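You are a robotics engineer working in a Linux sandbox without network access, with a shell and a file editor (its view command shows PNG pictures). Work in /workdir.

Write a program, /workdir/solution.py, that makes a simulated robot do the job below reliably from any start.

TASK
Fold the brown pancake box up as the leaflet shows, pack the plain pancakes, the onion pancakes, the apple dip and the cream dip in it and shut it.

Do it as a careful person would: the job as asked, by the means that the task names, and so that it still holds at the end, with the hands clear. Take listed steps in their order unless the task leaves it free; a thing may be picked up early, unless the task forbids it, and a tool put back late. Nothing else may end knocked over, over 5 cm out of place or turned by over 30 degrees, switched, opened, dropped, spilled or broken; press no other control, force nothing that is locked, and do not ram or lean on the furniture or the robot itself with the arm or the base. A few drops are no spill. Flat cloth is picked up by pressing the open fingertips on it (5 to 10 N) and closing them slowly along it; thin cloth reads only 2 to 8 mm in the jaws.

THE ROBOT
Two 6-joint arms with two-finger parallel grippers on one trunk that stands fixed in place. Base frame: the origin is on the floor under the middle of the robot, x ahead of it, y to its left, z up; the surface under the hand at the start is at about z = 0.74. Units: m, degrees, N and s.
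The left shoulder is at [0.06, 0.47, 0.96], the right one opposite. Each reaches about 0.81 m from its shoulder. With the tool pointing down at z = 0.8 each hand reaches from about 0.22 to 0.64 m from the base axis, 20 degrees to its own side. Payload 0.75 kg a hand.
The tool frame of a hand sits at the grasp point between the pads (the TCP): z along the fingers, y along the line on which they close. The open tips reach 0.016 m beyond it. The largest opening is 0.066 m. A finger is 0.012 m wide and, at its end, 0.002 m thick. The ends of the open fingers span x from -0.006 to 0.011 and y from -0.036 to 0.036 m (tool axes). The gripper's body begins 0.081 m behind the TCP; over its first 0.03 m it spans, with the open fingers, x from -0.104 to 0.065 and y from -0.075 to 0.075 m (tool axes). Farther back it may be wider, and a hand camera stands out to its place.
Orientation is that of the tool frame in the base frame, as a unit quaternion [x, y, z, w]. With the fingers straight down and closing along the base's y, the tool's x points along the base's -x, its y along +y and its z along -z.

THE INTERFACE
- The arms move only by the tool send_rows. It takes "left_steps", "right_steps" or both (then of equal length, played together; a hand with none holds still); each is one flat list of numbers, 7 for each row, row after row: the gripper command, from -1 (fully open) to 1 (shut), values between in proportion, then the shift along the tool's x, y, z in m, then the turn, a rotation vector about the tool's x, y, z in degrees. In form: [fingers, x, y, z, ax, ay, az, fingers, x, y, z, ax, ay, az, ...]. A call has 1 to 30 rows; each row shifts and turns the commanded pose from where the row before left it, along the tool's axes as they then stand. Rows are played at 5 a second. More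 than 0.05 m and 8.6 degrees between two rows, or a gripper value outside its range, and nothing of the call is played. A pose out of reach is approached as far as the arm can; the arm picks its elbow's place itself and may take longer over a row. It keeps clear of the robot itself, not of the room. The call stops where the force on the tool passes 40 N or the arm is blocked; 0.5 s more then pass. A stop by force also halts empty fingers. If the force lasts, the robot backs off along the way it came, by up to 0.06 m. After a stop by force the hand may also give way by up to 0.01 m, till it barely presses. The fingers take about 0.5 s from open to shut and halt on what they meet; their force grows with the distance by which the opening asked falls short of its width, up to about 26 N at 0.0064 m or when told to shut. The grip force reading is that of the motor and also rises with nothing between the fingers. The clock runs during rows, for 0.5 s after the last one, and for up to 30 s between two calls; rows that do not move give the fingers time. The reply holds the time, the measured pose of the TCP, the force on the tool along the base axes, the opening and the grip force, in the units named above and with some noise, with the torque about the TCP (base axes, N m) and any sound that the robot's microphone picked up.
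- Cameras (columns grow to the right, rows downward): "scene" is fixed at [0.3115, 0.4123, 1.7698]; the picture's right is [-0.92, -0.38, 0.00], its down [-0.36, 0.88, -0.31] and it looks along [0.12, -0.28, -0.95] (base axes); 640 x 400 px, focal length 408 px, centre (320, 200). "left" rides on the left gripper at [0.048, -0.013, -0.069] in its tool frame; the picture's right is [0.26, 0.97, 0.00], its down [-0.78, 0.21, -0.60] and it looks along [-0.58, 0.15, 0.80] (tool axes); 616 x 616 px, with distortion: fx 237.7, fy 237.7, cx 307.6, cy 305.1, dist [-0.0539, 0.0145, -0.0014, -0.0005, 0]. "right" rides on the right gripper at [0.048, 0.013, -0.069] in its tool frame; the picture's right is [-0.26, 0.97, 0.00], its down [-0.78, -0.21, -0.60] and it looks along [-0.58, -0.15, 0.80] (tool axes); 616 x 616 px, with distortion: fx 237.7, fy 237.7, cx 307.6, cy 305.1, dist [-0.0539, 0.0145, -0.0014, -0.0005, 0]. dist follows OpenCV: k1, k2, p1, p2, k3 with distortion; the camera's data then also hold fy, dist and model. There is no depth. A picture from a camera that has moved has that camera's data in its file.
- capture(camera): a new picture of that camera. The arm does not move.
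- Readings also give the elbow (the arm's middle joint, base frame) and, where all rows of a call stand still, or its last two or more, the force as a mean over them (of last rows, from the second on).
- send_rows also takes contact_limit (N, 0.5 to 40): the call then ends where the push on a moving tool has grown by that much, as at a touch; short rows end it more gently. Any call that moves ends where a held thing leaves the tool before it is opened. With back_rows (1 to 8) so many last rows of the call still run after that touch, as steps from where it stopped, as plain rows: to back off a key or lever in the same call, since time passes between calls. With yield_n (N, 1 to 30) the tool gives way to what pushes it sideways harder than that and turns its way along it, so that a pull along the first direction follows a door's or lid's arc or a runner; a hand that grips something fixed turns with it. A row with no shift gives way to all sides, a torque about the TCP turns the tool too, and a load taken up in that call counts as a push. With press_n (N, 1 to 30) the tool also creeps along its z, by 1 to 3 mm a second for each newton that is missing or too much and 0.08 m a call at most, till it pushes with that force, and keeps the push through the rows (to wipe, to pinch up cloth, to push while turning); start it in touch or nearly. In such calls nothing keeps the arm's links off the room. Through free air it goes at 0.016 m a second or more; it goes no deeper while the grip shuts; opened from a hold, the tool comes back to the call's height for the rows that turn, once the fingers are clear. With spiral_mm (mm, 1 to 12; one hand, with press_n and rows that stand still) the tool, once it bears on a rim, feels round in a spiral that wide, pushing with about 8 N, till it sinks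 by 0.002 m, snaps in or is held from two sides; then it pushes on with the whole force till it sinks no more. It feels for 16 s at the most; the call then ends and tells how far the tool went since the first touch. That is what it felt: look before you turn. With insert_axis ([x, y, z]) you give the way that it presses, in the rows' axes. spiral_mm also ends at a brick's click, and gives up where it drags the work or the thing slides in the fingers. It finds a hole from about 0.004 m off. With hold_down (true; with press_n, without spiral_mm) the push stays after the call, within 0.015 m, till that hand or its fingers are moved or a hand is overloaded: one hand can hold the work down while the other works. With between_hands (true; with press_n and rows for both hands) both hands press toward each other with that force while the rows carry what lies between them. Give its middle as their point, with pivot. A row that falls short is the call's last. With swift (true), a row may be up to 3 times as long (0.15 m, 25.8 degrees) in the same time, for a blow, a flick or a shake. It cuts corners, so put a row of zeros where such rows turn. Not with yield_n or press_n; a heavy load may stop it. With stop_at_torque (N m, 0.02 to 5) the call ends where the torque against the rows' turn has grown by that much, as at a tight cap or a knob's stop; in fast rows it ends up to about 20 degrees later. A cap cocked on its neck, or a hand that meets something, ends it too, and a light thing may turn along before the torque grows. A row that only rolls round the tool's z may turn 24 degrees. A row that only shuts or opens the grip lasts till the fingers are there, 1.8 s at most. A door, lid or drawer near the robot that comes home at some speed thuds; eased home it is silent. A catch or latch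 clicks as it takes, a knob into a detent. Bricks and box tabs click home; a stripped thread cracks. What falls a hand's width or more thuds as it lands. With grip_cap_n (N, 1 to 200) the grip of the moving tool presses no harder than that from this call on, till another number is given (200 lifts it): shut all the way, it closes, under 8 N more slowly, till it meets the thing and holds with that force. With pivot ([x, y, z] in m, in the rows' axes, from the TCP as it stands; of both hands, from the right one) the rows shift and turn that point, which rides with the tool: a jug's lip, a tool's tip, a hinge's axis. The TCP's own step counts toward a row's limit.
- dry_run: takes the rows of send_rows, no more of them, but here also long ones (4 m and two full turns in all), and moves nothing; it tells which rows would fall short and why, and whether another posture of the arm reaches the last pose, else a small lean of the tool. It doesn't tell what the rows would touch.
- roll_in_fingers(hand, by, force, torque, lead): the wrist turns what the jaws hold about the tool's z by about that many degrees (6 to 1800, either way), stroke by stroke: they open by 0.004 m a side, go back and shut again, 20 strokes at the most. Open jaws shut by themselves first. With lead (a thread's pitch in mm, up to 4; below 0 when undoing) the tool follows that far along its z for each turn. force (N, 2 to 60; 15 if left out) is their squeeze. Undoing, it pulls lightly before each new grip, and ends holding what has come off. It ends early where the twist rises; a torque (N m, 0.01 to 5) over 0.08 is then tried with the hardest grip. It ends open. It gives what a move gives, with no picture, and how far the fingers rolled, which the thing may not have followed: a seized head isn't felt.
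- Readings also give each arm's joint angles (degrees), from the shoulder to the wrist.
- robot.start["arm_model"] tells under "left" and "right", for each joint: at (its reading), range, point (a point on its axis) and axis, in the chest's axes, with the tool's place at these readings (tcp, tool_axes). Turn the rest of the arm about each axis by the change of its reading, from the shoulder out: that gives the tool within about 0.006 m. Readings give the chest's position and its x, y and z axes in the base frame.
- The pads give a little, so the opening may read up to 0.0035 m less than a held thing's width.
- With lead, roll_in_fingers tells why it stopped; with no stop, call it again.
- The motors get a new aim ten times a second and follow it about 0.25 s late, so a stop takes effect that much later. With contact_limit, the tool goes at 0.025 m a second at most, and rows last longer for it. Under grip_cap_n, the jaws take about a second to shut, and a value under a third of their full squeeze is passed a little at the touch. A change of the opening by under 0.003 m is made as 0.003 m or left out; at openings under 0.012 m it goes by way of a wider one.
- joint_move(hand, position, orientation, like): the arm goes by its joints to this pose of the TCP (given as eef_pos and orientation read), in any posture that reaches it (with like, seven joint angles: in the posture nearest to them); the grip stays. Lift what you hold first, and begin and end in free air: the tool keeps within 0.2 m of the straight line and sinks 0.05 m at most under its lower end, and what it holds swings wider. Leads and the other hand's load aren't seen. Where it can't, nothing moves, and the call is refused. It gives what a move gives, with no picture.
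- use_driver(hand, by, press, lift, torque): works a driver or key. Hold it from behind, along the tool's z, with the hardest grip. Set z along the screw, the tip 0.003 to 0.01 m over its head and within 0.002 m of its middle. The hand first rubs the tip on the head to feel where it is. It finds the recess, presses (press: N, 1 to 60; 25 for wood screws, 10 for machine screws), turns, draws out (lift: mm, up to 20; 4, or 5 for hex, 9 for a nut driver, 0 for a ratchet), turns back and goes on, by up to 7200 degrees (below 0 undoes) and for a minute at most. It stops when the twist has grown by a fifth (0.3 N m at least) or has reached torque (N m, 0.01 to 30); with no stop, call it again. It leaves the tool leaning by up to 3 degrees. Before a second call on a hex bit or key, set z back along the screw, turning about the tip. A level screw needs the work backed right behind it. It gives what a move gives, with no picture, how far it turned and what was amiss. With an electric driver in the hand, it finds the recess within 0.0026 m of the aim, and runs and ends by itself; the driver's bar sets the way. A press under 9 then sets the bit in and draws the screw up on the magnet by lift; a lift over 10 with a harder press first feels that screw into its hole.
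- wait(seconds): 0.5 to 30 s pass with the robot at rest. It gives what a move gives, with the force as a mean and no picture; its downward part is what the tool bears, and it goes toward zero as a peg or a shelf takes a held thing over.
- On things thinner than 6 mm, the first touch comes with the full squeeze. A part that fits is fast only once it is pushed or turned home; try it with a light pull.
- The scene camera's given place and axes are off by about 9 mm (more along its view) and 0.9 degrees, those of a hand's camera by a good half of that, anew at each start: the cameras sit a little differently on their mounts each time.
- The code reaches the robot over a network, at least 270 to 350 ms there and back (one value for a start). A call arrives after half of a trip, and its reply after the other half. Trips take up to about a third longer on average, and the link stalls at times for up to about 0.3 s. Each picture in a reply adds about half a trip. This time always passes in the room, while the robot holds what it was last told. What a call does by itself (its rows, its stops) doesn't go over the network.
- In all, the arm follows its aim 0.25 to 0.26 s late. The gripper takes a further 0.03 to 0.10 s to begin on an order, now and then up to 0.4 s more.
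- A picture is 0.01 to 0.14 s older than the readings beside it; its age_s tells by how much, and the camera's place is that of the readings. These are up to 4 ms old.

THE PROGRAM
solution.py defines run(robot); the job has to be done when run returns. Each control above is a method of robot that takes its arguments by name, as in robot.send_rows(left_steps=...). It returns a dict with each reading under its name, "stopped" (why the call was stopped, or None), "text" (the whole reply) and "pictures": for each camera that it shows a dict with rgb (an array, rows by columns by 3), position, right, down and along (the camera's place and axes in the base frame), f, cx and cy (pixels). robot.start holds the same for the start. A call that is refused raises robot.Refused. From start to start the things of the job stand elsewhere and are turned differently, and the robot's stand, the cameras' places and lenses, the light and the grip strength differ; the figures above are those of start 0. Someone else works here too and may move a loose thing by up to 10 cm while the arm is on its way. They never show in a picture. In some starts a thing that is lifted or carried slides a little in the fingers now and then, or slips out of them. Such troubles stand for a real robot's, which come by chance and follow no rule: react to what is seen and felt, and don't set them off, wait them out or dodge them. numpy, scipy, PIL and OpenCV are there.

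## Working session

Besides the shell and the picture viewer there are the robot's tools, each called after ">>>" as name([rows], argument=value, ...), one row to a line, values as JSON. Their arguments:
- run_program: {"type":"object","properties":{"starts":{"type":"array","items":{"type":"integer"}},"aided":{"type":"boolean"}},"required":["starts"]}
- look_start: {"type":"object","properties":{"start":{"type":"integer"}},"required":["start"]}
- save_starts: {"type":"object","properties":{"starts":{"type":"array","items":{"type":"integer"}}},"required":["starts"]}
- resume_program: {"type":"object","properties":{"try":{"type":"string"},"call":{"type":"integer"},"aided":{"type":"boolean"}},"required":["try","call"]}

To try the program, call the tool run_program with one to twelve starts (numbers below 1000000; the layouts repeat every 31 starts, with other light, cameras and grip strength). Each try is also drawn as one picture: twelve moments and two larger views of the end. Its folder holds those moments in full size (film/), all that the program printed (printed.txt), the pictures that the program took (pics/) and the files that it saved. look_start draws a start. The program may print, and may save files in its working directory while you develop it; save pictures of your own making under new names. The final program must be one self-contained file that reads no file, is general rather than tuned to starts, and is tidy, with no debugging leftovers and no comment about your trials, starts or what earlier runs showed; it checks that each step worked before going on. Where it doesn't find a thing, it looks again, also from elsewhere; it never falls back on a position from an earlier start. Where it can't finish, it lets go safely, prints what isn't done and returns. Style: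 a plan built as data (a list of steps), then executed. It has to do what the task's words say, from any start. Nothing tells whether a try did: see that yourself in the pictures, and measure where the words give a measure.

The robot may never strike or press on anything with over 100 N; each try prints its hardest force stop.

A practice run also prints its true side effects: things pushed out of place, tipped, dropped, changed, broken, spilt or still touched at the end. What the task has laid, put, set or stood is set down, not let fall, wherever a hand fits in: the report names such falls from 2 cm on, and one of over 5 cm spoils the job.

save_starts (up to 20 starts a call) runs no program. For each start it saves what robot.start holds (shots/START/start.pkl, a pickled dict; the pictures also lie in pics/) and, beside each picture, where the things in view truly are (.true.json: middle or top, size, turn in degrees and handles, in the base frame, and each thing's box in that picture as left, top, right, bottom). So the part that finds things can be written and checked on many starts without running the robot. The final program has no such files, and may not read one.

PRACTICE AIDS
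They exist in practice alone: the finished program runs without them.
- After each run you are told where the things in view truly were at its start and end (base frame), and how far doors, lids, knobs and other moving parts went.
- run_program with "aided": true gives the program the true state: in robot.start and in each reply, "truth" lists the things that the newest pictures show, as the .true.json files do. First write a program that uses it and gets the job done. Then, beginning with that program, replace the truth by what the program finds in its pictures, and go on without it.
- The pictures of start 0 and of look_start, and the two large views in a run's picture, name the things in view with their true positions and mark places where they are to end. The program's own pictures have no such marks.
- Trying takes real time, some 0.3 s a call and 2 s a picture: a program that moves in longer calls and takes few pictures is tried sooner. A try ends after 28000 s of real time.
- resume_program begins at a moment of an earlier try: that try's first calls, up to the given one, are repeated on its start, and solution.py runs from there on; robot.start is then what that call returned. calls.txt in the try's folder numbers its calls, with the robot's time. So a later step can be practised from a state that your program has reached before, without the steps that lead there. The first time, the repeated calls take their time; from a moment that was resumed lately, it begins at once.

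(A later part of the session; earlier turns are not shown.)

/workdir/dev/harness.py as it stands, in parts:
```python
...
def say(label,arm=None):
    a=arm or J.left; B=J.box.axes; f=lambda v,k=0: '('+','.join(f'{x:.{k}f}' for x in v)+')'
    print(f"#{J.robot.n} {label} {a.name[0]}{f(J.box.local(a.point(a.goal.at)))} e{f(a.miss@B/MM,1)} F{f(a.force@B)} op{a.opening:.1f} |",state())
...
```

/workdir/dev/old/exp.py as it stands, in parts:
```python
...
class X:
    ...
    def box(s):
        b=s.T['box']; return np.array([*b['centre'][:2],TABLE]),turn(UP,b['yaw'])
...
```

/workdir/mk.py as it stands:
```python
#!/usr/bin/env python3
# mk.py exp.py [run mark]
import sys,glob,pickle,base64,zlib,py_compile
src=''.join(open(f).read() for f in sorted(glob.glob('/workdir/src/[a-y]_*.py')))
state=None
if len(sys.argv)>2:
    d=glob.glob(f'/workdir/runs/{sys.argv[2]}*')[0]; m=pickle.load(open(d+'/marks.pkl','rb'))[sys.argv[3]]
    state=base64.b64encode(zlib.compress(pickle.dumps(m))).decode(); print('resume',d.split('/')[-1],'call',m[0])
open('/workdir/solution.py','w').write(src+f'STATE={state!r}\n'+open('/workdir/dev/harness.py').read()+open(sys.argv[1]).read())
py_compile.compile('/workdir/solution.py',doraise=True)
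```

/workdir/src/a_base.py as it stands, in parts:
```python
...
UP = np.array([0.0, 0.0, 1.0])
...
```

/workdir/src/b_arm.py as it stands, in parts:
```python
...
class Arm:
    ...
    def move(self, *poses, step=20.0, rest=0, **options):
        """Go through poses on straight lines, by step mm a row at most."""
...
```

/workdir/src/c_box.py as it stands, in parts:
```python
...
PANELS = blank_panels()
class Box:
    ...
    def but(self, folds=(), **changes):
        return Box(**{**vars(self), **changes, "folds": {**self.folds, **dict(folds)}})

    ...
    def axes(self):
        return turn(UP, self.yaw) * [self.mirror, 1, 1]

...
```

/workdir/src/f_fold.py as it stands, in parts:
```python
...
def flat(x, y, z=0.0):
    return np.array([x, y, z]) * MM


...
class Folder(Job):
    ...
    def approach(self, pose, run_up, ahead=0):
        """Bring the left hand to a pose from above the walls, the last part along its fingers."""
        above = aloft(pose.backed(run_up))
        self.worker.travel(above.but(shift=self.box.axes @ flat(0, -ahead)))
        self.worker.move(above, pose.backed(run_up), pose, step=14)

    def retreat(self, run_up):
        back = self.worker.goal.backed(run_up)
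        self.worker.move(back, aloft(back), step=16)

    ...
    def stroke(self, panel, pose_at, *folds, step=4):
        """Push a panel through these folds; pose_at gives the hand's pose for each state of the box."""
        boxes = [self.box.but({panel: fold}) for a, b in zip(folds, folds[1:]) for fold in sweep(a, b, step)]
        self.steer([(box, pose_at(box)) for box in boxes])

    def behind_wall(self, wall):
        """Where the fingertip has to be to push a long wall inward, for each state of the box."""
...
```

>>> resume_program(try="055_start2", call=131, aided=true)

```text
start 2: the program ran to its end; ended at 582 s after 80 calls; force stops 1, the hardest at 48 N; side effects: cake box left inner is still touched; picture: runs/056_start2/film.png
truly, at the start (base frame, m): brown pancake box middle [0.328, 0.255, 0.741], turned -89.0 degrees; plain pancakes middle [0.412, -0.047, 0.757], turned -22.0 degrees; brown pancake box inside top [0.332, 0.255, 0.743], turned -89.0 degrees; onion pancakes middle [0.453, -0.167, 0.757], turned -22.0 degrees; apple dip middle [0.488, -0.077, 0.757], turned -22.0 degrees; cream dip middle [0.377, -0.136, 0.757], turned -22.0 degrees; brown pancake box back wall middle [0.429, 0.256, 0.741], turned to -0.0 degrees (shut 90.0, open 0.0); brown pancake box lid middle [0.527, 0.257, 0.741], turned to 0.0 degrees (shut 90.0, open 0.0); brown pancake box left back ear middle [0.426, 0.387, 0.741], turned to 0.0 degrees (shut 90.0, open 0.0); brown pancake box right inner wall middle [0.33, 0.051, 0.741], turned to 0.0 degrees (shut 90.0, open 0.0); brown pancake box left lid wing middle [0.528, 0.373, 0.741], turned to 0.0 degrees (shut 90.0, open 0.0); brown pancake box right back ear middle [0.429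, 0.125, 0.741], turned to 0.0 degrees (shut 90.0, open 0.0); brown pancake box left outer wall middle [0.326, 0.39, 0.741], turned to 0.0 degrees (shut 90.0, open 0.0); brown pancake box right wall top middle [0.33, 0.085, 0.741], turned to 0.0 degrees (shut 90.0, open 0.0); brown pancake box right lid wing middle [0.531, 0.142, 0.741], turned to 0.0 degrees (shut 90.0, open 0.0); small red tray middle [0.433, -0.107, 0.746], turned -22.0 degrees
truly, at the end (base frame, m): brown pancake box middle [0.431, 0.307, 0.742], turned -86.0 degrees; plain pancakes middle [0.412, -0.047, 0.757], turned -21.0 degrees; brown pancake box inside top [0.435, 0.307, 0.743], turned -86.0 degrees; onion pancakes middle [0.453, -0.167, 0.757], turned -21.0 degrees; apple dip middle [0.488, -0.077, 0.757], turned -21.0 degrees; cream dip middle [0.377, -0.137, 0.757], turned -21.0 degrees; brown pancake box left inner wall middle [0.425, 0.41, 0.805], turned to 80.1 degrees (shut 90.0, open 0.0); brown pancake box left front ear middle [0.383, 0.401, 0.775], turned to 94.2 degrees (shut 90.0, open 0.0); brown pancake box left wall top middle [0.423, 0.441, 0.799], turned to 35.7 degrees (shut 90.0, open 0.0); brown pancake box left outer wall middle [0.424, 0.426, 0.769], turned to 59.3 degrees (shut 90.0, open 0.0); brown pancake box left back ear middle [0.468, 0.404, 0.776], turned to 99.3 degrees (shut 90.0, open 0.0); brown pancake box front wall middle [0.359, 0.302, 0.773], turned to 83.0 degrees (shut 90.0, open 0.0); brown pancake box left lid wing middle [0.509, 0.427, 0.873], turned to 1.4 degrees (shut 90.0, open 0.0); brown pancake box back wall middle [0.504, 0.311, 0.773], turned to 82.4 degrees (shut 90.0, open 0.0); brown pancake box lid middle [0.516, 0.312, 0.871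], turned to 0.8 degrees (shut 90.0, open 0.0); brown pancake box tuck flap middle [0.528, 0.313, 0.966], turned to -0.0 degrees (shut 90.0, open 0.0)
truly, parts that move: brown pancake box back wall turns from 90 (shut) to 0 (open) degrees: -0 at the start, -0.5 to 146.2 on the way, 82.4 at the end; brown pancake box lid turns from 90 (shut) to 0 (open) degrees: 0 at the start, 0 to 1.4 on the way, 0.8 at the end; brown pancake box left back ear turns from 90 (shut) to 0 (open) degrees: 0 at the start, -20 to 152.2 on the way, 99.3 at the end; brown pancake box right inner wall turns from 90 (shut) to 0 (open) degrees: 0 at the start, 0 to 2.2 on the way, 0 at the end; brown pancake box left lid wing turns from 90 (shut) to 0 (open) degrees: 0 at the start, 0 to 3.6 on the way, 1.4 at the end; brown pancake box right back ear turns from 90 (shut) to 0 (open) degrees: 0 at the start, -19.3 to 0.8 on the way, -8.3 at the end; brown pancake box left outer wall turns from 90 (shut) to 0 (open) degrees: 0 at the start, -0.2 to 92.5 on the way, 59.3 at the end; brown pancake box right wall top turns from 90 (shut) to 0 (open) degrees: 0 at the start, -0.2 to 2.3 on the way, -0 at the end
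w=23 rbe=-9 rfe=-5
#180 raised l(-102,-21,107) e(-5.7,-1.0,0.2) F(-3,1,4) op0.0 | d(0,-7,0) tilt8 bw~80 fw~81 lbe=88 lfe=88 liw=24 low=83 lwt=3 rbe=-8 rfe=-5 riw=2 row=4 rwt=2
#181 over l(-67,-20,78) e(-4.5,-0.4,1.5) F(-1,-5,9) op0.0 | d(-1,-6,0) bw~80 fw=81 lbe=104 lfe=106 liw=64 low=92 lwt=14 rfe=-5
#182 ironed l(-63,-21,74) e(-3.1,-0.6,2.1) F(1,-0,26) op0.0 | d(-1,-6,0) bw~80 fw=81 lbe=101 lfe=103 liw=30 low=92 lwt=62 rfe=-5
#183 off l(-122,-22,100) e(-2.3,-2.2,-0.0) F(3,-2,-7) op0.0 | d(-1,-6,0) bw~80 fw~81 lbe=84 lfe=88 liw=33 low=54 lwt=31 rfe=-5
== 15 roll the left inner wall down #183 t=517 d(-1,-6,0) bw~80 fw~81 lbe=84 lfe=88 liw=33 low=54 lwt=31 rfe=-5
#186 rolled l(-63,-21,33) e(3.0,-0.8,4.2) F(-2,-6,7) op45.2 | d(-1,-6,0) bw~80 fw=81 lbe=92 lfe=92 liw=92 low=90 lwt=46 rfe=-5
#187 low l(-72,-21,25) e(5.2,-0.7,6.4) F(-1,-9,13) op41.4 | d(-1,-6,0) bw~81 fw=81 lbe=90 lfe=89 liw=105 low=89 lwt=46 rfe=-5
#188 closed l(-87,-19,29) e(7.8,0.7,4.4) F(7,3,3) op26.2 | d(-1,-6,-1) bw~82 fw=82 lbe=90 lfe=90 liw=114 low=90 lwt=50 rfe=-5
#189 squeezed l(-92,-19,31) e(2.7,0.9,6.0) F(2,-2,5) op14.1 | d(-1,-5,-1) bw~83 fw=83 lbe=90 lfe=90 liw=122 low=90 lwt=58 rfe=-5
#191 STOP stopped in row 7 (left hand): the held thing left the tool; the commanded pose is now the measured one
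#193 seated l(-100,-20,16) e(0.2,0.4,-0.9) F(-1,-5,6) op11.0 | d(-2,-6,-1) bw~83 fw=83 lbe=90 lfe=90 liw=120 low=90 lwt=58 rfe=-5
#195 off l(-100,-30,114) e(-0.4,0.2,-1.3) F(-1,0,-7) op40.1 | d(-2,-6,0) bw~81 fw~82 lbe=84 lfe=87 liw=70 low=52 lwt=32 rfe=-5
== 16 press the left tabs home #195 t=544 d(-2,-6,0) bw~81 fw~82 lbe=84 lfe=87 liw=70 low=52 lwt=32 rfe=-5
#199 pressed l(-89,-15,69) e(8.6,0.3,5.0) F(2,-4,36) op43.5 | d(-2,-6,0) bw~82 fw=83 lbe=99 lfe=93 liw=85 low=58 lwt=31 rfe=-5
== 17 turn the box round #201 t=559 d(-2,-6,0) bw~81 fw~82 lfe=85 liw=70 low=51 lwt=32 rbe=-8 rfe=-5
  fit [-7.4 16.1 -1.2] [0.2 0.4 0.3] 46 clash 0.14
#209 looked l(-182,-19,119) e(0.7,-1.2,-0.6) F(4,-8,2) op65.9 | d(15,-1,1) bw=80 fw=82 lbe=84 lfe=85 liw=70 low=51 lwt=32
#211 STOP stopped in row 5 (left hand): the force on the tool passed its limit at 48 N (the readings are from after the stop); the commanded pose is now the measured one
TROUBLE the left arm was held up: stopped in row 5 (left hand): the force on the tool passed its limit at 48 N (the readings are from after the stop); the commanded pose is now the measured one
== end  #211 t=582 d(13,11,-1) bw=83 fw=83 lbe=105 lfe=99 liw=80 low=62 lwt=36
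```

```bash
cd /workdir; cat runs/056*/printed.txt | head -40; grep -h -A12 "raised" runs/04[0-1]*/printed.txt | head -40;  grep -h -B12 -A3 "pressed" runs/04[5]*/printed.txt runs/044*/printed.txt | head -60
```

```text
== 9 swing in the left front ear #131 t=371 d(-1,-7,0) bw~72 fw~82 lbe=84 lfe=-5 liw=23 rbe=-9 rfe=-5
#133 behind l(-143,-102,17) e(-1.9,0.2,3.4) F(-1,2,4) op0.0 | d(-1,-7,0) bw~72 fw=82 lfe=-5 liw=23 rbe=-9 rfe=-5
#136 swung l(-58,-49,21) e(-3.2,0.1,0.8) F(-2,10,-6) op0.0 | d(-1,-7,0) bw~72 fw=76 lbe=84 lfe=158 rbe=-9 rfe=-5
#137 eased l(-120,-24,24) e(-2.1,0.1,0.5) F(0,9,-8) op0.0 | d(-1,-7,0) bw~72 fw~76 lbe=84 lfe=88 liw=23 rbe=-9 rfe=-5
  fit [0.4 0.8 0.2] [0.3 0.2 0.1] 216 clash 0.00 front wall 76+-0 back wall 71+-0
#142 looked l(-203,-23,121) e(-3.7,-2.6,0.9) F(4,-9,1) op65.7 | d(-1,-7,0) bw~72 fw~76 lbe=84 lfe=88 liw=23 rbe=-9 rfe=-5
== 10 square the left back ear #142 t=400 d(-1,-7,0) bw~72 fw~76 lbe=84 lfe=88 liw=23 rbe=-9 rfe=-5
#146 nipped l(-101,17,30) e(-0.9,-2.3,-0.4) F(-0,-5,4) op1.7 | d(-1,-7,0) fw~76 bw=72 lbe=88 lfe=88 liw=23 rfe=-5
== 11 square the left front ear #149 t=420 d(-1,-7,0) bw~72 fw~76 lbe=84 lfe=88 liw=23 rbe=-9 rfe=-5
#152 nipped l(-101,-19,28) e(-0.7,0.5,-1.6) F(1,3,5) op1.7 | d(-1,-7,0) bw~72 fw=76 lbe=84 lfe=88 liw=23 rfe=-5
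== 12 stand the back wall upright #155 t=431 d(-1,-7,0) bw~72 fw~76 lbe=84 lfe=88 liw=23 rbe=-9 rfe=-5
#158 behind l(-136,145,120) e(-1.4,-3.0,-0.9) F(-5,17,-8) op0.0 | d(-1,-7,0) bw~72 fw~76 lbe=84 rbe=-9 rfe=-5
#159 bent l(-137,71,144) e(-1.7,-0.9,-0.5) F(-4,14,-6) op0.0 | d(-1,-7,0) bw~92 fw~76 lbe=84 liw=23 rbe=-9 rfe=-5
#161 eased l(-136,121,134) e(-1.1,-2.6,-0.4) F(3,-14,2) op0.0 | d(-1,-7,0) bw~81 fw~76 lbe=84 liw=23 rbe=-9 rfe=-5
  fit [ 0.1  0.  -0. ] [0.3 0.1 0.1] 225 clash 0.00 front wall 76+-0 back wall 80+-0
#166 looked l(-200,-22,119) e(-0.4,-2.0,-0.5) F(3,-8,1) op65.7 | d(-1,-7,0) bw~81 fw~76 lfe=88 liw=23 rbe=-9 rfe=-5
== 13 stand the front wall upright #166 t=462 d(-1,-7,0) bw~81 fw~76 lfe=88 liw=23 rbe=-9 rfe=-5
#168 behind l(54,-106,58) e(-1.1,-1.9,0.2) F(1,1,5) op43.9 | d(-1,-7,0) bw=80 fw=76 lfe=88 rbe=-9 rfe=-5
#169 bent l(53,-72,51) e(-1.5,-4.2,0.3) F(1,-1,1) op43.9 | d(-1,-7,0) bw=80 fw=88 lfe=88 rbe=-9 rfe=-5
#171 eased l(53,-90,61) e(-2.3,-0.7,1.0) F(7,9,-6) op43.9 | d(-1,-7,0) bw=80 fw=82 lfe=88 rbe=-9 rfe=-5
  fit [ 0.1 -0.3 -0. ] [0.3 0.2 0.1] 212 clash 0.00 back wall 80+-0 front wall 82+-0
#176 looked l(-203,-24,119) e(-2.6,-4.0,-0.6) F(4,-7,0) op65.7 | d(-1,-7,0) bw~81 fw~82 lfe=88 liw=23 rbe=-9 rfe=-5
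== 14 raise the left outer wall #176 t=489 d(-1,-7,0) bw~81 fw~82 lfe=88 liw=23 rbe=-9 rfe=-5
#180 raised l(-102,-21,107) e(-5.7,-1.0,0.2) F(-3,1,4) op0.0 | d(0,-7,0) tilt8 bw~80 fw~81 lbe=88 lfe=88 liw=24 low=83 lwt=3 rbe=-8 rfe=-5 riw=2 row=4 rwt=2
#181 over l(-67,-20,78) e(-4.5,-0.4,1.5) F(-1,-5,9) op0.0 | d(-1,-6,0) bw~80 fw=81 lbe=104 lfe=106 liw=64 low=92 lwt=14 rfe=-5
#182 ironed l(-63,-21,74) e(-3.1,-0.6,2.1) F(1,-0,26) op0.0 | d(-1,-6,0) bw~80 fw=81 lbe=101 lfe=103 liw=30 low=92 lwt=62 rfe=-5
#183 off l(-122,-22,100) e(-2.3,-2.2,-0.0) F(3,-2,-7) op0.0 | d(-1,-6,0) bw~80 fw~81 lbe=84 lfe=88 liw=33 low=54 lwt=31 rfe=-5
== 15 roll the left inner wall down #183 t=517 d(-1,-6,0) bw~80 fw~81 lbe=84 lfe=88 liw=33 low=54 lwt=31 rfe=-5
#186 rolled l(-63,-21,33) e(3.0,-0.8,4.2) F(-2,-6,7) op45.2 | d(-1,-6,0) bw~80 fw=81 lbe=92 lfe=92 liw=92 low=90 lwt=46 rfe=-5
#187 low l(-72,-21,25) e(5.2,-0.7,6.4) F(-1,-9,13) op41.4 | d(-1,-6,0) bw~81 fw=81 lbe=90 lfe=89 liw=105 low=89 lwt=46 rfe=-5
#188 closed l(-87,-19,29) e(7.8,0.7,4.4) F(7,3,3) op26.2 | d(-1,-6,-1) bw~82 fw=82 lbe=90 lfe=90 liw=114 low=90 lwt=50 rfe=-5
#189 squeezed l(-92,-19,31) e(2.7,0.9,6.0) F(2,-2,5) op14.1 | d(-1,-5,-1) bw~83 fw=83 lbe=90 lfe=90 liw=122 low=90 lwt=58 rfe=-5
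#191 STOP stopped in row 7 (left hand): the held thing left the tool; the commanded pose is now the measured one
#193 seated l(-100,-20,16) e(0.2,0.4,-0.9) F(-1,-5,6) op11.0 | d(-2,-6,-1) bw~83 fw=83 lbe=90 lfe=90 liw=120 low=90 lwt=58 rfe=-5
#195 off l(-100,-30,114) e(-0.4,0.2,-1.3) F(-1,0,-7) op40.1 | d(-2,-6,0) bw~81 fw~82 lbe=84 lfe=87 liw=70 low=52 lwt=32 rfe=-5
== 16 press the left tabs home #195 t=544 d(-2,-6,0) bw~81 fw~82 lbe=84 lfe=87 liw=70 low=52 lwt=32 rfe=-5
#199 pressed l(-89,-15,69) e(8.6,0.3,5.0) F(2,-4,36) op43.5 | d(-2,-6,0) bw~82 fw=83 lbe=99 lfe=93 liw=85 low=58 lwt=31 rfe=-5
== 17 turn the box round #201 t=559 d(-2,-6,0) bw~81 fw~82 lfe=85 liw=70 low=51 lwt=32 rbe=-8 rfe=-5
  fit [-7.4 16.1 -1.2] [0.2 0.4 0.3] 46 clash 0.14
#209 looked l(-182,-19,119) e(0.7,-1.2,-0.6) F(4,-8,2) op65.9 | d(15,-1,1) bw=80 fw=82 lbe=84 lfe=85 liw=70 low=51 lwt=32
#261 cap 8 l(-94,-23,27) e(1.2,-2.6,1.8) F(3,-5,-4) op16.0 | d(6,5,-0) bw~89 fw~90 lwt=95 rfe=90 riw=111 row=90 rwt=69 liw=86 low=90 lfe=90 lbe=90 rbe=90
#262 cap 4 l(-94,-23,27) e(1.2,-2.6,1.9) F(2,-1,-3) op16.2 | d(6,5,-0) bw~89 fw~90 lwt=95 rfe=90 riw=110 row=90 rwt=70 liw=86 low=90 lfe=90 lbe=90 rbe=90
#263 cap 2 l(-94,-23,27) e(1.2,-2.6,2.0) F(3,-4,-2) op16.4 | d(6,5,-0) bw~89 fw~90 lwt=95 rfe=90 riw=110 row=90 rwt=70 liw=86 low=90 lfe=90 lbe=90 rbe=90
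#264 STOP stopped in row 4 (left hand): the held thing left the tool; the commanded pose is now the measured one
#266 upright 100 l(-103,-20,23) e(1.1,0.4,-0.2) F(7,-10,1) op12.3 | d(6,5,-0) bw~90 fw~90 lwt=94 rfe=90 riw=105 row=90 rwt=76 liw=86 low=90 lfe=90 lbe=90 rbe=90
#267 upright 90 l(-101,-20,21) e(-3.5,0.1,-1.6) F(1,-5,-0) op9.7 | d(7,5,-0) bw~89 fw~89 lwt=94 rfe=90 riw=104 row=90 rwt=76 liw=86 low=90 lfe=90 lbe=90 rbe=90
#268 down l(-101,-19,17) e(-3.3,0.9,-1.6) F(-2,4,6) op9.4 | d(7,5,-0) bw~89 fw~89 lwt=94 rfe=90 riw=103 row=90 liw=86 low=90 rwt=77 lfe=90 lbe=90 rbe=90
#269 cap 1 l(-101,-19,17) e(-3.3,0.9,-1.7) F(-2,3,6) op9.2 | d(7,5,-0) bw~89 fw~89 lwt=94 rfe=90 riw=103 row=90 liw=86 low=90 rwt=77 lfe=90 lbe=90 rbe=90
#270 open l(-100,-18,16) e(-2.8,1.9,-3.3) F(-3,4,3) op40.3 | d(7,5,-0) bw~89 fw~89 lwt=94 rfe=90 riw=102 row=90 liw=86 low=90 rwt=77 lfe=90 lbe=90 rbe=90
#275 NOTE heard: click, click
#275 pressed l(-97,-14,64) e(1.2,0.5,-0.4) F(-2,4,28) op43.7 | d(7,5,-0) bw~89 fw~89 lwt=94 rwt=91 liw=86 low=90 riw=88 row=90 lfe=90 rfe=90 lbe=90 rbe=90
== side2 #276 t=739 d(7,5,-0) bw~89 fw~89 lwt=94 liw=86 low=90 lfe=90 lbe=90 rwt=91 riw=88 row=90
== end #276 t=739 d(7,5,-0) bw~89 fw~89 lwt=94 liw=86 low=90 lfe=90 lbe=90 rwt=91 riw=88 row=90
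--
== ironed #255 t=694 d(6,5,-0) bw~89 fw~90 lwt=95 liw=86 low=90 lfe=90 rwt=42 riw=34 row=50 rfe=90 rbe=87
#257 rolled l(-65,-22,31) e(1.1,-2.5,1.9) F(-5,8,4) op45.6 | d(6,5,-0) bw~89 lwt=95 rfe=90 riw=58 rwt=80 row=89 liw=86 low=90 lfe=90 rbe=90 fw=90
#258 low l(-75,-22,21) e(2.2,-2.4,2.3) F(-5,8,4) op41.2 | d(6,5,-0) bw~89 fw~90 lwt=95 rfe=90 riw=62 row=89 rwt=91 liw=86 low=90 lfe=90 rbe=90
#259 closed l(-90,-22,26) e(4.6,-2.5,0.8) F(9,-11,-3) op22.5 | d(6,5,-0) bw~89 fw~90 lwt=95 rfe=90 riw=99 row=90 rwt=72 liw=86 low=90 lfe=90 rbe=90
#260 squeezed l(-94,-23,27) e(1.3,-2.6,1.5) F(6,-8,-3) op15.5 | d(6,5,-0) bw~89 fw~90 lwt=95 rfe=90 riw=111 row=90 rwt=69 liw=86 low=90 lfe=90 rbe=90
== squeezed #260 t=708 d(6,5,-0) bw~89 fw~90 lwt=95 rfe=90 riw=111 row=90 rwt=69 liw=86 low=90 lfe=90 rbe=90
#261 upright 102 l(-103,-23,29) e(5.6,-2.8,5.1) F(7,-6,5) op11.6 | d(6,5,-0) bw~89 fw~90 lwt=95 rfe=90 riw=112 row=90 rwt=68 liw=85 low=90 lfe=90 rbe=90
#262 upright 96 l(-102,-23,28) e(2.7,-2.5,5.1) F(5,-6,6) op9.1 | d(6,5,-0) bw~89 fw~90 lwt=95 rfe=90 riw=112 row=90 rwt=68 liw=85 low=90 lfe=90 rbe=90
#263 upright 90 l(-101,-23,28) e(-1.2,-2.8,4.9) F(3,-4,8) op8.4 | d(6,5,-0) bw~89 fw~90 lwt=95 rfe=90 riw=112 row=90 rwt=68 liw=85 low=90 lfe=90 rbe=90
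#264 upright 86 l(-101,-23,28) e(-3.6,-2.6,4.6) F(-1,-3,10) op8.7 | d(6,5,-0) bw~89 fw~90 lwt=95 rfe=90 riw=112 row=90 rwt=68 liw=85 low=90 lfe=90 rbe=90
#266 off l(-101,-31,116) e(0.5,-0.4,0.8) F(2,-1,-7) op39.8 | d(6,5,-0) fw~90 lwt=95 liw=85 low=90 lfe=90 riw=66 rwt=49 rfe=89 row=52
#269 pressed l(-97,-16,64) e(0.9,-1.2,0.3) F(-2,3,30) op43.5 | d(6,5,-0) bw~89 fw~90 lwt=95 riw=74 liw=85 low=90 lfe=90 rfe=89 rwt=46 row=52 rbe=87
== side2 #270 t=729 d(6,5,-0) fw~90 lwt=95 liw=85 low=90 lfe=90 riw=66 rwt=46 rfe=89 row=52
== end #270 t=729 d(6,5,-0) fw~90 lwt=95 liw=85 low=90 lfe=90 riw=66 rwt=46 rfe=89 row=52
```

View /workdir/runs/056_start2/film.png

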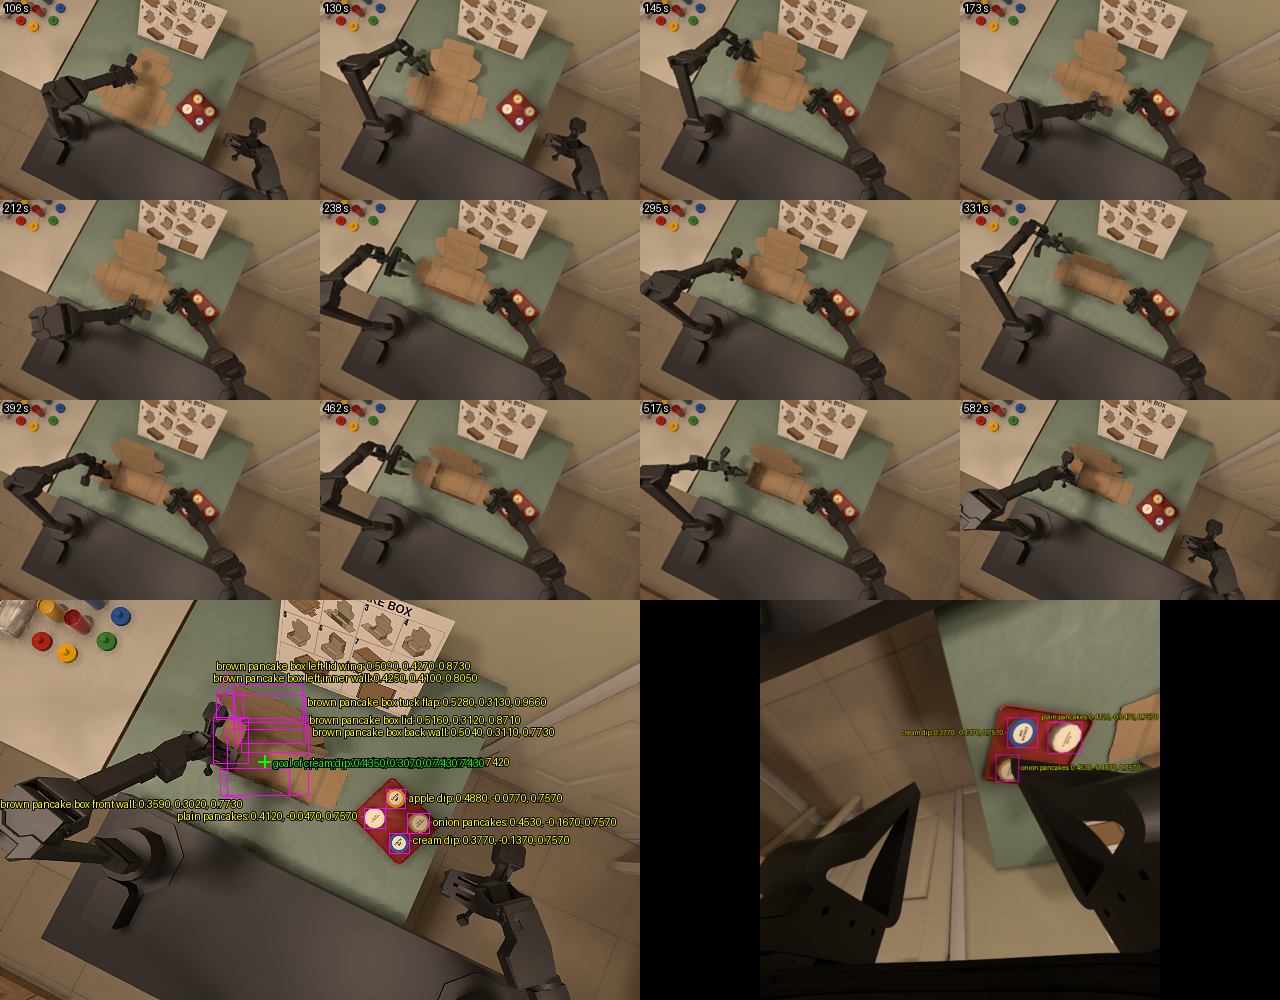

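```bash
cd /workdir && for r in 033 034 035 039; do echo "--- $r"; cut -c1-170 runs/$r*/printed.txt | head -60; done
```

```text
--- 033
#116 under l(-228,-28,9) e(-6.1,-0.1,-1.6) F(-12,4,-5) op0.0 | d(5,6,0) liw=22 lfe=99 lbe=98
#117 raise 15 l(-217,-28,29) e(-3.4,0.2,-2.3) F(-7,6,-7) op0.0 | d(5,6,0) liw=36 lwt=6 lfe=99 lbe=98
#118 raise 30 l(-198,-28,53) e(-2.4,0.5,-1.8) F(-5,6,-7) op0.0 | d(5,6,0) liw=44 lwt=10 low=8 lfe=99 lbe=98
#119 raise 50 l(-173,-28,81) e(-2.4,-0.1,-0.6) F(-6,8,-6) op29.5 | d(5,6,1) tilt1 liw=49 lwt=13 low=23 lfe=99 lbe=98
#120 raise 75 l(-131,-27,101) e(-0.8,1.4,-2.2) F(-6,8,-6) op54.5 | d(5,6,1) liw=43 lwt=10 low=55 lfe=99 lbe=98
#121 raise 104 l(-79,-28,103) e(-1.5,0.3,-0.8) F(-2,3,1) op60.8 | d(5,6,1) liw=40 lwt=8 lfe=99 low=85 lbe=98
== raised #121 t=380 d(5,6,1) liw=40 lwt=8 lfe=99 low=85 lbe=98
#122 roll (-60, 92, 48, 60) l(-60,-28,91) e(-0.3,0.3,-1.2) F(-3,7,-6) op60.5 | d(5,6,1) lwt=12 liw=47 lfe=108 low=93 lbe=102 fw=79
#123 roll (-54, 69, 65, 56) l(-54,-28,69) e(0.1,0.4,0.3) F(-2,0,-5) op54.9 | d(5,6,1) lwt=14 liw=76 lfe=107 low=93 lbe=101 fw=79
#125 roll (-54, 57, 72, 54) l(-54,-26,61) e(0.1,1.6,3.7) F(-5,-6,16) op55.2 | d(5,6,1) lwt=13 liw=86 lfe=108 low=93 lbe=101 fw=79
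#126 STOP stopped in row 4 (left hand): the force on the tool passed its limit at 55 N (the readings are from after the stop); the commanded pose is now the measured one
TROUBLE the left arm was held up: stopped in row 4 (left hand): the force on the tool passed its limit at 55 N (the readings are from after the stop); the commanded pose 
== end #126 t=388 d(6,8,0) liw=91 lwt=10 lfe=102 low=92 lbe=98 fw=79
--- 034
#88 bent 143 l(58,-35,32) e(2.6,-4.6,-0.2) F(-9,-11,11) op44.7 | d(5,6,-0) fw=138 rfe=-3 bw=78 lfe=-3
#89 eased l(57,-93,57) e(1.6,-1.4,-1.9) F(7,7,-4) op44.0 | d(5,6,-0) fw=85 bw=78
#90 bent 143 l(57,-34,32) e(2.0,-3.1,0.2) F(-7,-10,12) op44.7 | d(5,6,-0) fw=139 rfe=-3 bw=78 lfe=-3
#92 eased l(56,-92,57) e(1.4,-0.3,-2.0) F(7,7,-6) op44.0 | d(5,7,-1) fw=85 bw=78
#93 bent 143 l(58,-33,33) e(2.9,-2.4,1.0) F(-7,-10,12) op44.4 | d(5,7,-1) fw=138 rfe=-3 bw=78 lfe=-3
#96 eased l(56,-93,57) e(0.9,-1.5,-2.0) F(7,7,-5) op44.0 | d(5,7,-1) fw=85 bw=78
#97 bent 156 l(59,-26,30) e(3.7,-1.3,6.9) F(-12,-16,27) op44.7 | d(8,12,-2) fw=143 rfe=-10 bw=78 lfe=-10
#99 eased l(56,-91,57) e(0.9,0.2,-2.7) F(7,7,-5) op44.0 | d(8,12,-2) fw=88 rfe=-13 bw=78 lfe=-13
== end #99 t=385 d(8,12,-2) fw=88 rfe=-13 bw=78 lfe=-13
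--- 035
#98 behind l(-131,132,127) e(3.8,-0.1,-3.1) F(-6,15,-6) op0.0 | d(5,7,-0) lbe=3
#101 bent l(-78,27,32) e(-0.5,-0.1,-3.6) F(1,5,20) op0.0 | d(5,8,-0) lbe=-23 bw=147 rbe=-22
#103 eased l(-133,117,135) e(1.8,-1.3,-1.4) F(3,-11,3) op0.0 | d(5,3,1) rbe=-10 lbe=-3
locate [-5.22  0.93  0.64 -2.83] [0.26 0.3  0.11 0.61] 133 {'back wall': 83}
== back #107 t=318 d(6,8,0) rbe=-10 fw=85
#110 behind l(-139,102,11) e(2.4,-0.3,-2.3) F(-0,2,3) op0.0 | d(6,8,0) lbe=-3 liw=21 rbe=-10
#113 swung l(-60,38,19) e(1.2,-1.3,-2.5) F(-2,-7,4) op0.0 | d(6,8,0) lbe=144 bw=80 fw=85 rbe=-10
#114 eased l(-122,23,22) e(0.5,-2.8,-1.1) F(2,-6,4) op0.0 | d(6,8,0) lbe=79 liw=21
#117 behind l(-140,-102,15) e(1.1,-0.9,-0.7) F(-1,0,4) op0.0 | d(6,8,0) liw=21 rbe=-10 fw=85
#120 swung l(-61,-39,18) e(-0.1,-0.8,-1.6) F(-1,6,-3) op0.0 | d(6,10,-1) lfe=149 fw=82 lbe=79 rbe=-10
#121 eased l(-122,-27,18) e(0.3,-2.5,-1.7) F(-0,7,-8) op0.0 | d(6,10,-1) lfe=82 lbe=79 liw=21 rbe=-10
== swung #122 t=373 d(6,10,-1) lfe=82 rbe=-10 liw=21 lbe=79
#124 behind l(-133,121,133) e(2.2,-2.2,-0.9) F(-4,13,-6) op0.0 | d(6,10,-1) rbe=-10 lbe=79
#125 bent l(-134,71,143) e(1.3,-0.6,-2.3) F(-3,12,-6) op0.0 | d(6,10,-1) llw=2 rbe=-10 lbe=79 liw=21
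#127 eased l(-134,116,135) e(0.9,-2.1,-1.2) F(3,-11,4) op0.0 | d(6,10,-1) rbe=-10 lbe=79
locate [-0.09  0.75 -0.69 -0.99 -3.28 -0.22] [0.22 0.27 0.1  0.92 0.66 4.95] 166 {'front wall': 86, 'back wall': 83, 'left inner': 29}
#133 behind l(58,-98,60) e(3.5,-0.5,-0.0) F(1,0,5) op44.0 | d(7,10,-0) fw=81 rbe=-10 bw=85 lfe=82
#134 bent l(57,-69,49) e(2.0,-0.9,-2.0) F(1,0,1) op44.2 | d(7,10,-0) fw=87 rbe=-10 bw=85 lfe=82
#136 eased l(56,-86,59) e(1.2,1.2,-2.2) F(7,6,-6) op44.0 | d(7,10,-0) fw=85 rbe=-10 bw=85 lfe=82
== ears #137 t=411 d(7,10,-0) fw=85 rbe=-10 bw=85 lfe=82
#140 under l(-230,-21,12) e(-5.9,-0.9,-1.2) F(-8,5,-8) op0.0 | d(7,10,-0) liw=21 rbe=-10 lfe=82 lbe=79
#141 raise 15 l(-218,-20,31) e(-4.6,-0.0,-0.4) F(-6,6,-7) op0.0 | d(7,10,-0) liw=35 lwt=6 rbe=-10 lfe=82 lbe=79
#142 raise 30 l(-198,-20,53) e(-2.2,0.3,-1.7) F(-6,5,-6) op0.0 | d(7,10,-0) liw=46 lwt=11 low=6 lfe=82 rbe=-10 lbe=79
#143 raise 50 l(-174,-19,81) e(-3.2,1.0,-1.1) F(-6,6,-6) op29.4 | d(7,10,-0) tilt1 liw=51 lwt=13 low=21 lfe=82 lbe=79 rbe=-10
#144 raise 75 l(-131,-19,102) e(-0.8,1.3,-1.3) F(-5,7,-6) op54.7 | d(7,10,-0) liw=49 lwt=12 low=51 lfe=82 lbe=81
#145 raise 102 l(-81,-19,104) e(0.6,0.6,-0.6) F(-3,3,3) op61.0 | d(7,10,-0) liw=44 lwt=10 lfe=88 low=82 lbe=88
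== raised #145 t=429 d(7,10,-0) liw=44 lwt=10 lfe=88 low=82 lbe=88
#146 roll (-68, 92, 42, 58) l(-67,-20,92) e(0.9,-0.3,0.2) F(-2,3,7) op58.5 | d(7,10,-0) lwt=11 liw=50 lfe=90 low=89 lbe=89 rbe=-10
#147 roll (-62, 72, 55, 54) l(-61,-21,73) e(0.6,-1.0,1.2) F(0,5,-4) op53.3 | d(7,10,-0) lwt=14 liw=75 lfe=90 low=90 lbe=90 fw=82
#149 roll (-62, 57, 68, 47) l(-61,-21,57) e(1.1,-0.5,0.3) F(-1,0,-5) op46.2 | d(7,10,-0) lwt=12 liw=99 lfe=90 low=90 lbe=90 fw=82
#150 roll (-66, 45, 78, 41) l(-65,-20,46) e(1.3,-0.3,0.6) F(-3,-5,6) op39.3 | d(7,10,-0) liw=116 lwt=11 lfe=90 low=90 lbe=90 fw=82
#152 roll (-72, 37, 85, 34) l(-70,-19,38) e(1.9,0.9,0.6) F(-2,-6,6) op33.3 | d(7,10,-0) liw=127 lwt=12 lfe=90 low=90 lbe=90 fw=82
#153 roll (-80, 31, 90, 26) l(-78,-19,33) e(2.5,1.1,1.9) F(0,-3,8) op27.0 | d(7,10,-0) liw=125 lfe=90 lwt=25 low=90 lbe=90 fw=82
#155 roll (-88, 28, 90, 18) l(-85,-19,29) e(3.0,1.3,1.1) F(2,-1,11) op19.6 | d(7,10,-0) liw=124 lfe=90 low=90 lwt=38 lbe=90 fw=83
== rolled #155 t=443 d(7,10,-0) liw=124 lfe=90 low=90 lwt=38 lbe=90 fw=83
#156 closed l(-93,-19,26) e(1.9,1.1,0.8) F(0,-1,10) op11.6 | d(7,10,-0) liw=122 lfe=90 low=90 lwt=53 lbe=90 fw=83
#157 squeezed l(-94,-19,25) e(0.7,1.1,0.2) F(0,-0,9) op8.3 | d(7,10,-0) liw=121 lfe=90 low=90 lwt=58 lbe=90 fw=83
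== squeezed #158 t=447 d(7,10,-0) liw=121 lfe=90 low=90 lwt=59 lbe=90 fw=83
#159 open l(-94,-20,24) e(1.5,0.2,-1.4) F(1,1,5) op30.5 | d(7,10,-0) lfe=90 liw=116 low=90 lwt=48 lbe=90 fw=83
#160 off l(-94,-33,113) e(1.0,-2.6,-2.2) F(1,1,-8) op30.2 | d(7,10,-0) liw=73 lwt=29 lfe=82 low=52 rbe=-10
#161 scene l(-94,-33,113) e(1.0,-2.6,-2.2) F(1,1,-8) op30.2 | d(7,10,-0) liw=73 lwt=29 lfe=82 low=52 rbe=-10
== end #161 t=451 d(7,10,-0) liw=73 lwt=29 lfe=82 low=52 rbe=-10
--- 039
#110 behind l(-139,102,12) e(2.7,-0.3,-2.1) F(-2,1,4) op0.0 | d(6,8,0) bw~85 fw~85 lbe=-3 liw=21 rbe=-10
#113 swung l(-54,47,18) e(1.3,-2.0,-2.4) F(-3,-7,4) op0.0 | d(6,8,0) lbe=156 bw=78 rbe=-10 fw=85
#114 eased l(-117,22,22) e(0.8,-2.2,-0.9) F(1,-7,4) op0.0 | d(6,8,0) bw~78 fw~85 lbe=86 liw=21 rbe=-10
#117 behind l(-140,-102,15) e(1.0,-1.3,-0.6) F(-1,1,4) op0.0 | d(6,8,0) bw~78 liw=21 rbe=-10 fw=85
#120 swung l(-55,-48,18) e(-0.0,-0.5,-0.9) F(-0,8,-7) op0.0 | d(6,10,-1) bw~78 lfe=162 fw=79 lbe=86 rbe=-10
#121 eased l(-117,-25,17) e(1.7,-1.5,-3.2) F(-0,9,-7) op0.0 | d(6,10,-1) bw~78 fw~79 lfe=90 lbe=86 liw=21 rbe=-10
== swung #122 t=374 d(6,10,-1) bw~78 fw~79 lfe=90 rbe=-10 lbe=86 liw=21
#124 behind l(-132,121,133) e(2.6,-1.8,-1.5) F(-3,14,-6) op0.0 | d(6,10,-1) bw~78 fw~79 rbe=-10 lbe=86
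#125 bent l(-133,71,142) e(2.1,-1.1,-2.8) F(-3,13,-6) op0.0 | d(6,10,-1) bw~92 fw~79 llw=2 rbe=-10 lbe=86 l=2 liw=21
#127 eased l(-133,117,134) e(2.2,-1.9,-2.1) F(3,-11,2) op0.0 | d(6,10,-1) bw~85 fw~79 rbe=-10 lbe=86
locate [-1.66  2.13 -1.6   0.91 -3.34 -4.31] [0.25 0.3  0.1  1.04 0.66 5.39] 152 {'front wall': 88, 'back wall': 83, 'left inner': 25}
#133 behind l(59,-98,60) e(4.1,-0.3,-0.4) F(1,-0,4) op44.0 | d(8,11,1) fw=79 rbe=-10 lfe=90 bw=85
#134 bent l(58,-69,48) e(2.7,-0.7,-2.4) F(0,-1,1) op44.2 | d(8,11,1) fw=84 rbe=-10 bw=85 lfe=90
#136 eased l(57,-86,58) e(2.4,1.5,-2.3) F(7,8,-5) op44.0 | d(8,11,1) fw=85 rbe=-10 bw=85 lfe=90
== ears #137 t=412 d(8,11,1) fw=85 rbe=-10 lfe=90 bw=85
#141 raised l(-97,-19,105) e(-0.7,0.9,-2.6) F(-3,2,4) op0.0 | d(9,11,1) tilt7 bw~85 fw~85 riw=3 lwt=2 liw=22 rwt=3 low=86 lfe=90 row=2 lbe=89
#142 over -80 100 l(-88,-18,97) e(-7.7,1.8,-2.8) F(-10,-4,7) op0.0 | d(9,12,1) tilt6 bw~84 fw~84 lwt=12 liw=23 rwt=3 low=93 lfe=134 row=2 lbe=134
#143 over -69 93 l(-72,-18,91) e(-3.3,1.9,-1.6) F(-2,-5,6) op0.0 | d(8,13,1) bw~84 fw~84 liw=41 lwt=12 lfe=109 low=92 lbe=109
#144 over -64 83 l(-67,-18,83) e(-2.9,2.1,-0.5) F(-1,-5,8) op0.0 | d(8,13,1) bw~84 liw=52 lwt=18 lfe=106 low=92 lbe=106 fw=84
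#145 over -63 77 l(-64,-17,77) e(-0.9,2.6,-0.3) F(-5,-3,7) op0.0 | d(8,13,1) bw~84 liw=60 lwt=21 lfe=106 low=92 lbe=105 fw=84
== over #145 t=433 d(8,13,1) bw~84 liw=60 lwt=21 lfe=106 low=92 lbe=105 fw=84
#146 iron -62 75 8 l(-62,-17,75) e(0.3,2.9,-0.2) F(-1,-3,20) op0.0 | d(8,13,1) bw~84 liw=39 lwt=42 lfe=106 low=92 lbe=105 fw=84
#147 iron -61 74 14 l(-60,-17,73) e(0.5,2.8,-0.7) F(-1,0,21) op0.0 | d(8,13,1) bw~84 liw=30 lwt=57 lfe=105 low=92 lbe=104 fw=84
#148 iron -60 72 20 l(-60,-17,71) e(0.4,2.8,-1.3) F(-3,0,26) op0.0 | d(8,13,1) bw~84 liw=21 lwt=79 lfe=101 low=91 lbe=101 fw=84
#149 off l(-118,-21,96) e(1.5,-1.1,-4.1) F(0,-1,-8) op0.0 | d(8,13,1) bw~84 fw~84 liw=29 lwt=41 lfe=90 low=52 lbe=86
#150 open l(-148,-20,112) e(2.1,-0.3,-3.0) F(0,-1,-8) op65.9 | d(8,13,1) bw~84 fw~84 liw=29 lwt=40 low=48 lfe=90 lbe=86 rbe=-10
== ironed #150 t=444 d(8,13,1) bw~84 fw~84 liw=29 lwt=40 low=48 lfe=90 lbe=86 rbe=-10
#151 roll -145 38 66 l(-111,-21,93) e(0.9,-1.4,-1.7) F(-2,2,4) op65.9 | d(8,13,1) bw~84 fw~84 lwt=47 liw=32 low=52 lfe=90 lbe=86 rbe=-10
#152 roll -125 42 66 l(-85,-21,92) e(2.0,-1.0,-3.7) F(-4,6,-8) op65.9 | d(8,13,1) bw~84 fw~84 lwt=49 liw=33 lfe=90 low=66 lbe=86
#153 roll -112 45 62 l(-68,-20,86) e(0.4,-0.2,-2.6) F(-3,7,-9) op62.4 | d(8,12,1) bw~84 fw~84 lwt=48 liw=33 lfe=90 low=78 lbe=88
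#154 roll -105.5 45 55 l(-59,-20,74) e(1.6,0.1,-2.3) F(-1,8,-6) op54.7 | d(8,12,1) bw~84 lwt=52 liw=34 lfe=90 low=88 lbe=89 fw=84
#155 roll -105.5 40 47 l(-59,-21,55) e(3.1,-0.6,-2.4) F(-1,-0,-4) op46.1 | d(8,12,1) bw~84 lwt=68 liw=43 lfe=90 low=90 lbe=90 fw=84
#156 roll -105.5 36 41 l(-62,-20,44) e(3.4,-0.4,-0.8) F(-4,-7,5) op40.3 | d(8,12,1) bw~84 lwt=77 lfe=90 liw=50 low=90 lbe=90 fw=84
#157 roll -105.5 33 34 l(-69,-20,35) e(2.7,-0.2,-1.0) F(-3,-5,5) op32.5 | d(8,12,1) bw~85 lfe=90 lwt=87 liw=56 low=90 lbe=90 fw=85
#158 STOP stopped in row 3 (left hand): the held thing left the tool; the commanded pose is now the measured one
#159 roll -105.5 30 26 l(-77,-18,33) e(2.4,1.8,3.4) F(3,5,-9) op24.6 | d(8,13,1) tilt1 bw~85 lfe=90 liw=63 low=89 lwt=93 lbe=90 fw=85
#160 roll -105.5 28 18 l(-84,-16,32) e(4.0,3.6,4.2) F(3,3,2) op20.2 | d(7,15,1) tilt1 bw~85 lfe=90 liw=67 low=89 lwt=95 lbe=90 fw=86
#161 roll -105.5 26 10 l(-91,-16,31) e(4.5,3.7,4.8) F(2,0,5) op19.3 | d(4,15,-0) bw~85 lfe=90 liw=69 low=89 lwt=94 lbe=90 fw=86
#162 squeezed l(-91,-16,31) e(4.4,3.6,4.6) F(1,-0,5) op19.2 | d(4,15,-0) bw~85 lfe=90 liw=70 low=89 lwt=93 lbe=90 fw=86
== squeezed #163 t=464 d(4,15,-0) bw~85 lfe=90 liw=70 low=89 lwt=93 lbe=90 fw=86
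#164 open l(-92,-16,31) e(3.3,4.0,4.7) F(1,2,5) op30.4 | d(2,15,-0) bw~85 lfe=89 liw=63 lwt=91 low=89 lbe=89 fw=86
#165 off l(-94,-28,119) e(1.7,2.3,3.8) F(1,2,-7) op30.9 | d(-1,7,1) bw~85 fw~85 liw=38 lwt=54 lfe=89 low=51 rbe=-10
== end #165 t=469 d(-1,7,1) bw~85 fw~85 liw=38 lwt=54 lfe=89 low=51 rbe=-10
```

```bash
cd /workdir
cat > ex/q.py <<'E'
def main(j):
    for wall in ('front wall','back wall'):
        pose_at, start = j.behind_wall(wall), np.clip(j.box.folds[wall] - 10, 14, 70)
        if wall == "front wall": j.approach(pose_at(j.box.but({wall: start})).but(shift=j.box.axes @ flat(0, -8)), 0)
        else: j.approach(pose_at(j.box.but({wall: start})), 110)
        j.stroke(wall, pose_at, start, 142, step=3); say('over')
        inward = -j.box.axes[:, 1] * PANELS[wall][1][1]
        last=142
        try:
            for end,force in [(145,22),(149,26),(152,27),(156,27),(160,27),(164,25)]:
                j.left.move(pose_at(j.box.but({wall:end})).but(push=(0.22*inward-UP)*force),step=1,rest=3); say(f'{end} {force}'); last=end
                if j.left.force[2]>36: break
        except Trouble as e: print(e); say('stopped')
        j.stroke(wall, pose_at, 142, 100)
        j.stroke(wall, pose_at, 100, 72, step=2); say('eased')
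        j.box = j.box.but({wall: 84})
        j.retreat(30 if wall == "front wall" else 110); say('off')
E
./mk.py ex/q.py 055_start2 5
```

```text
resume 055_start2 call 91
```

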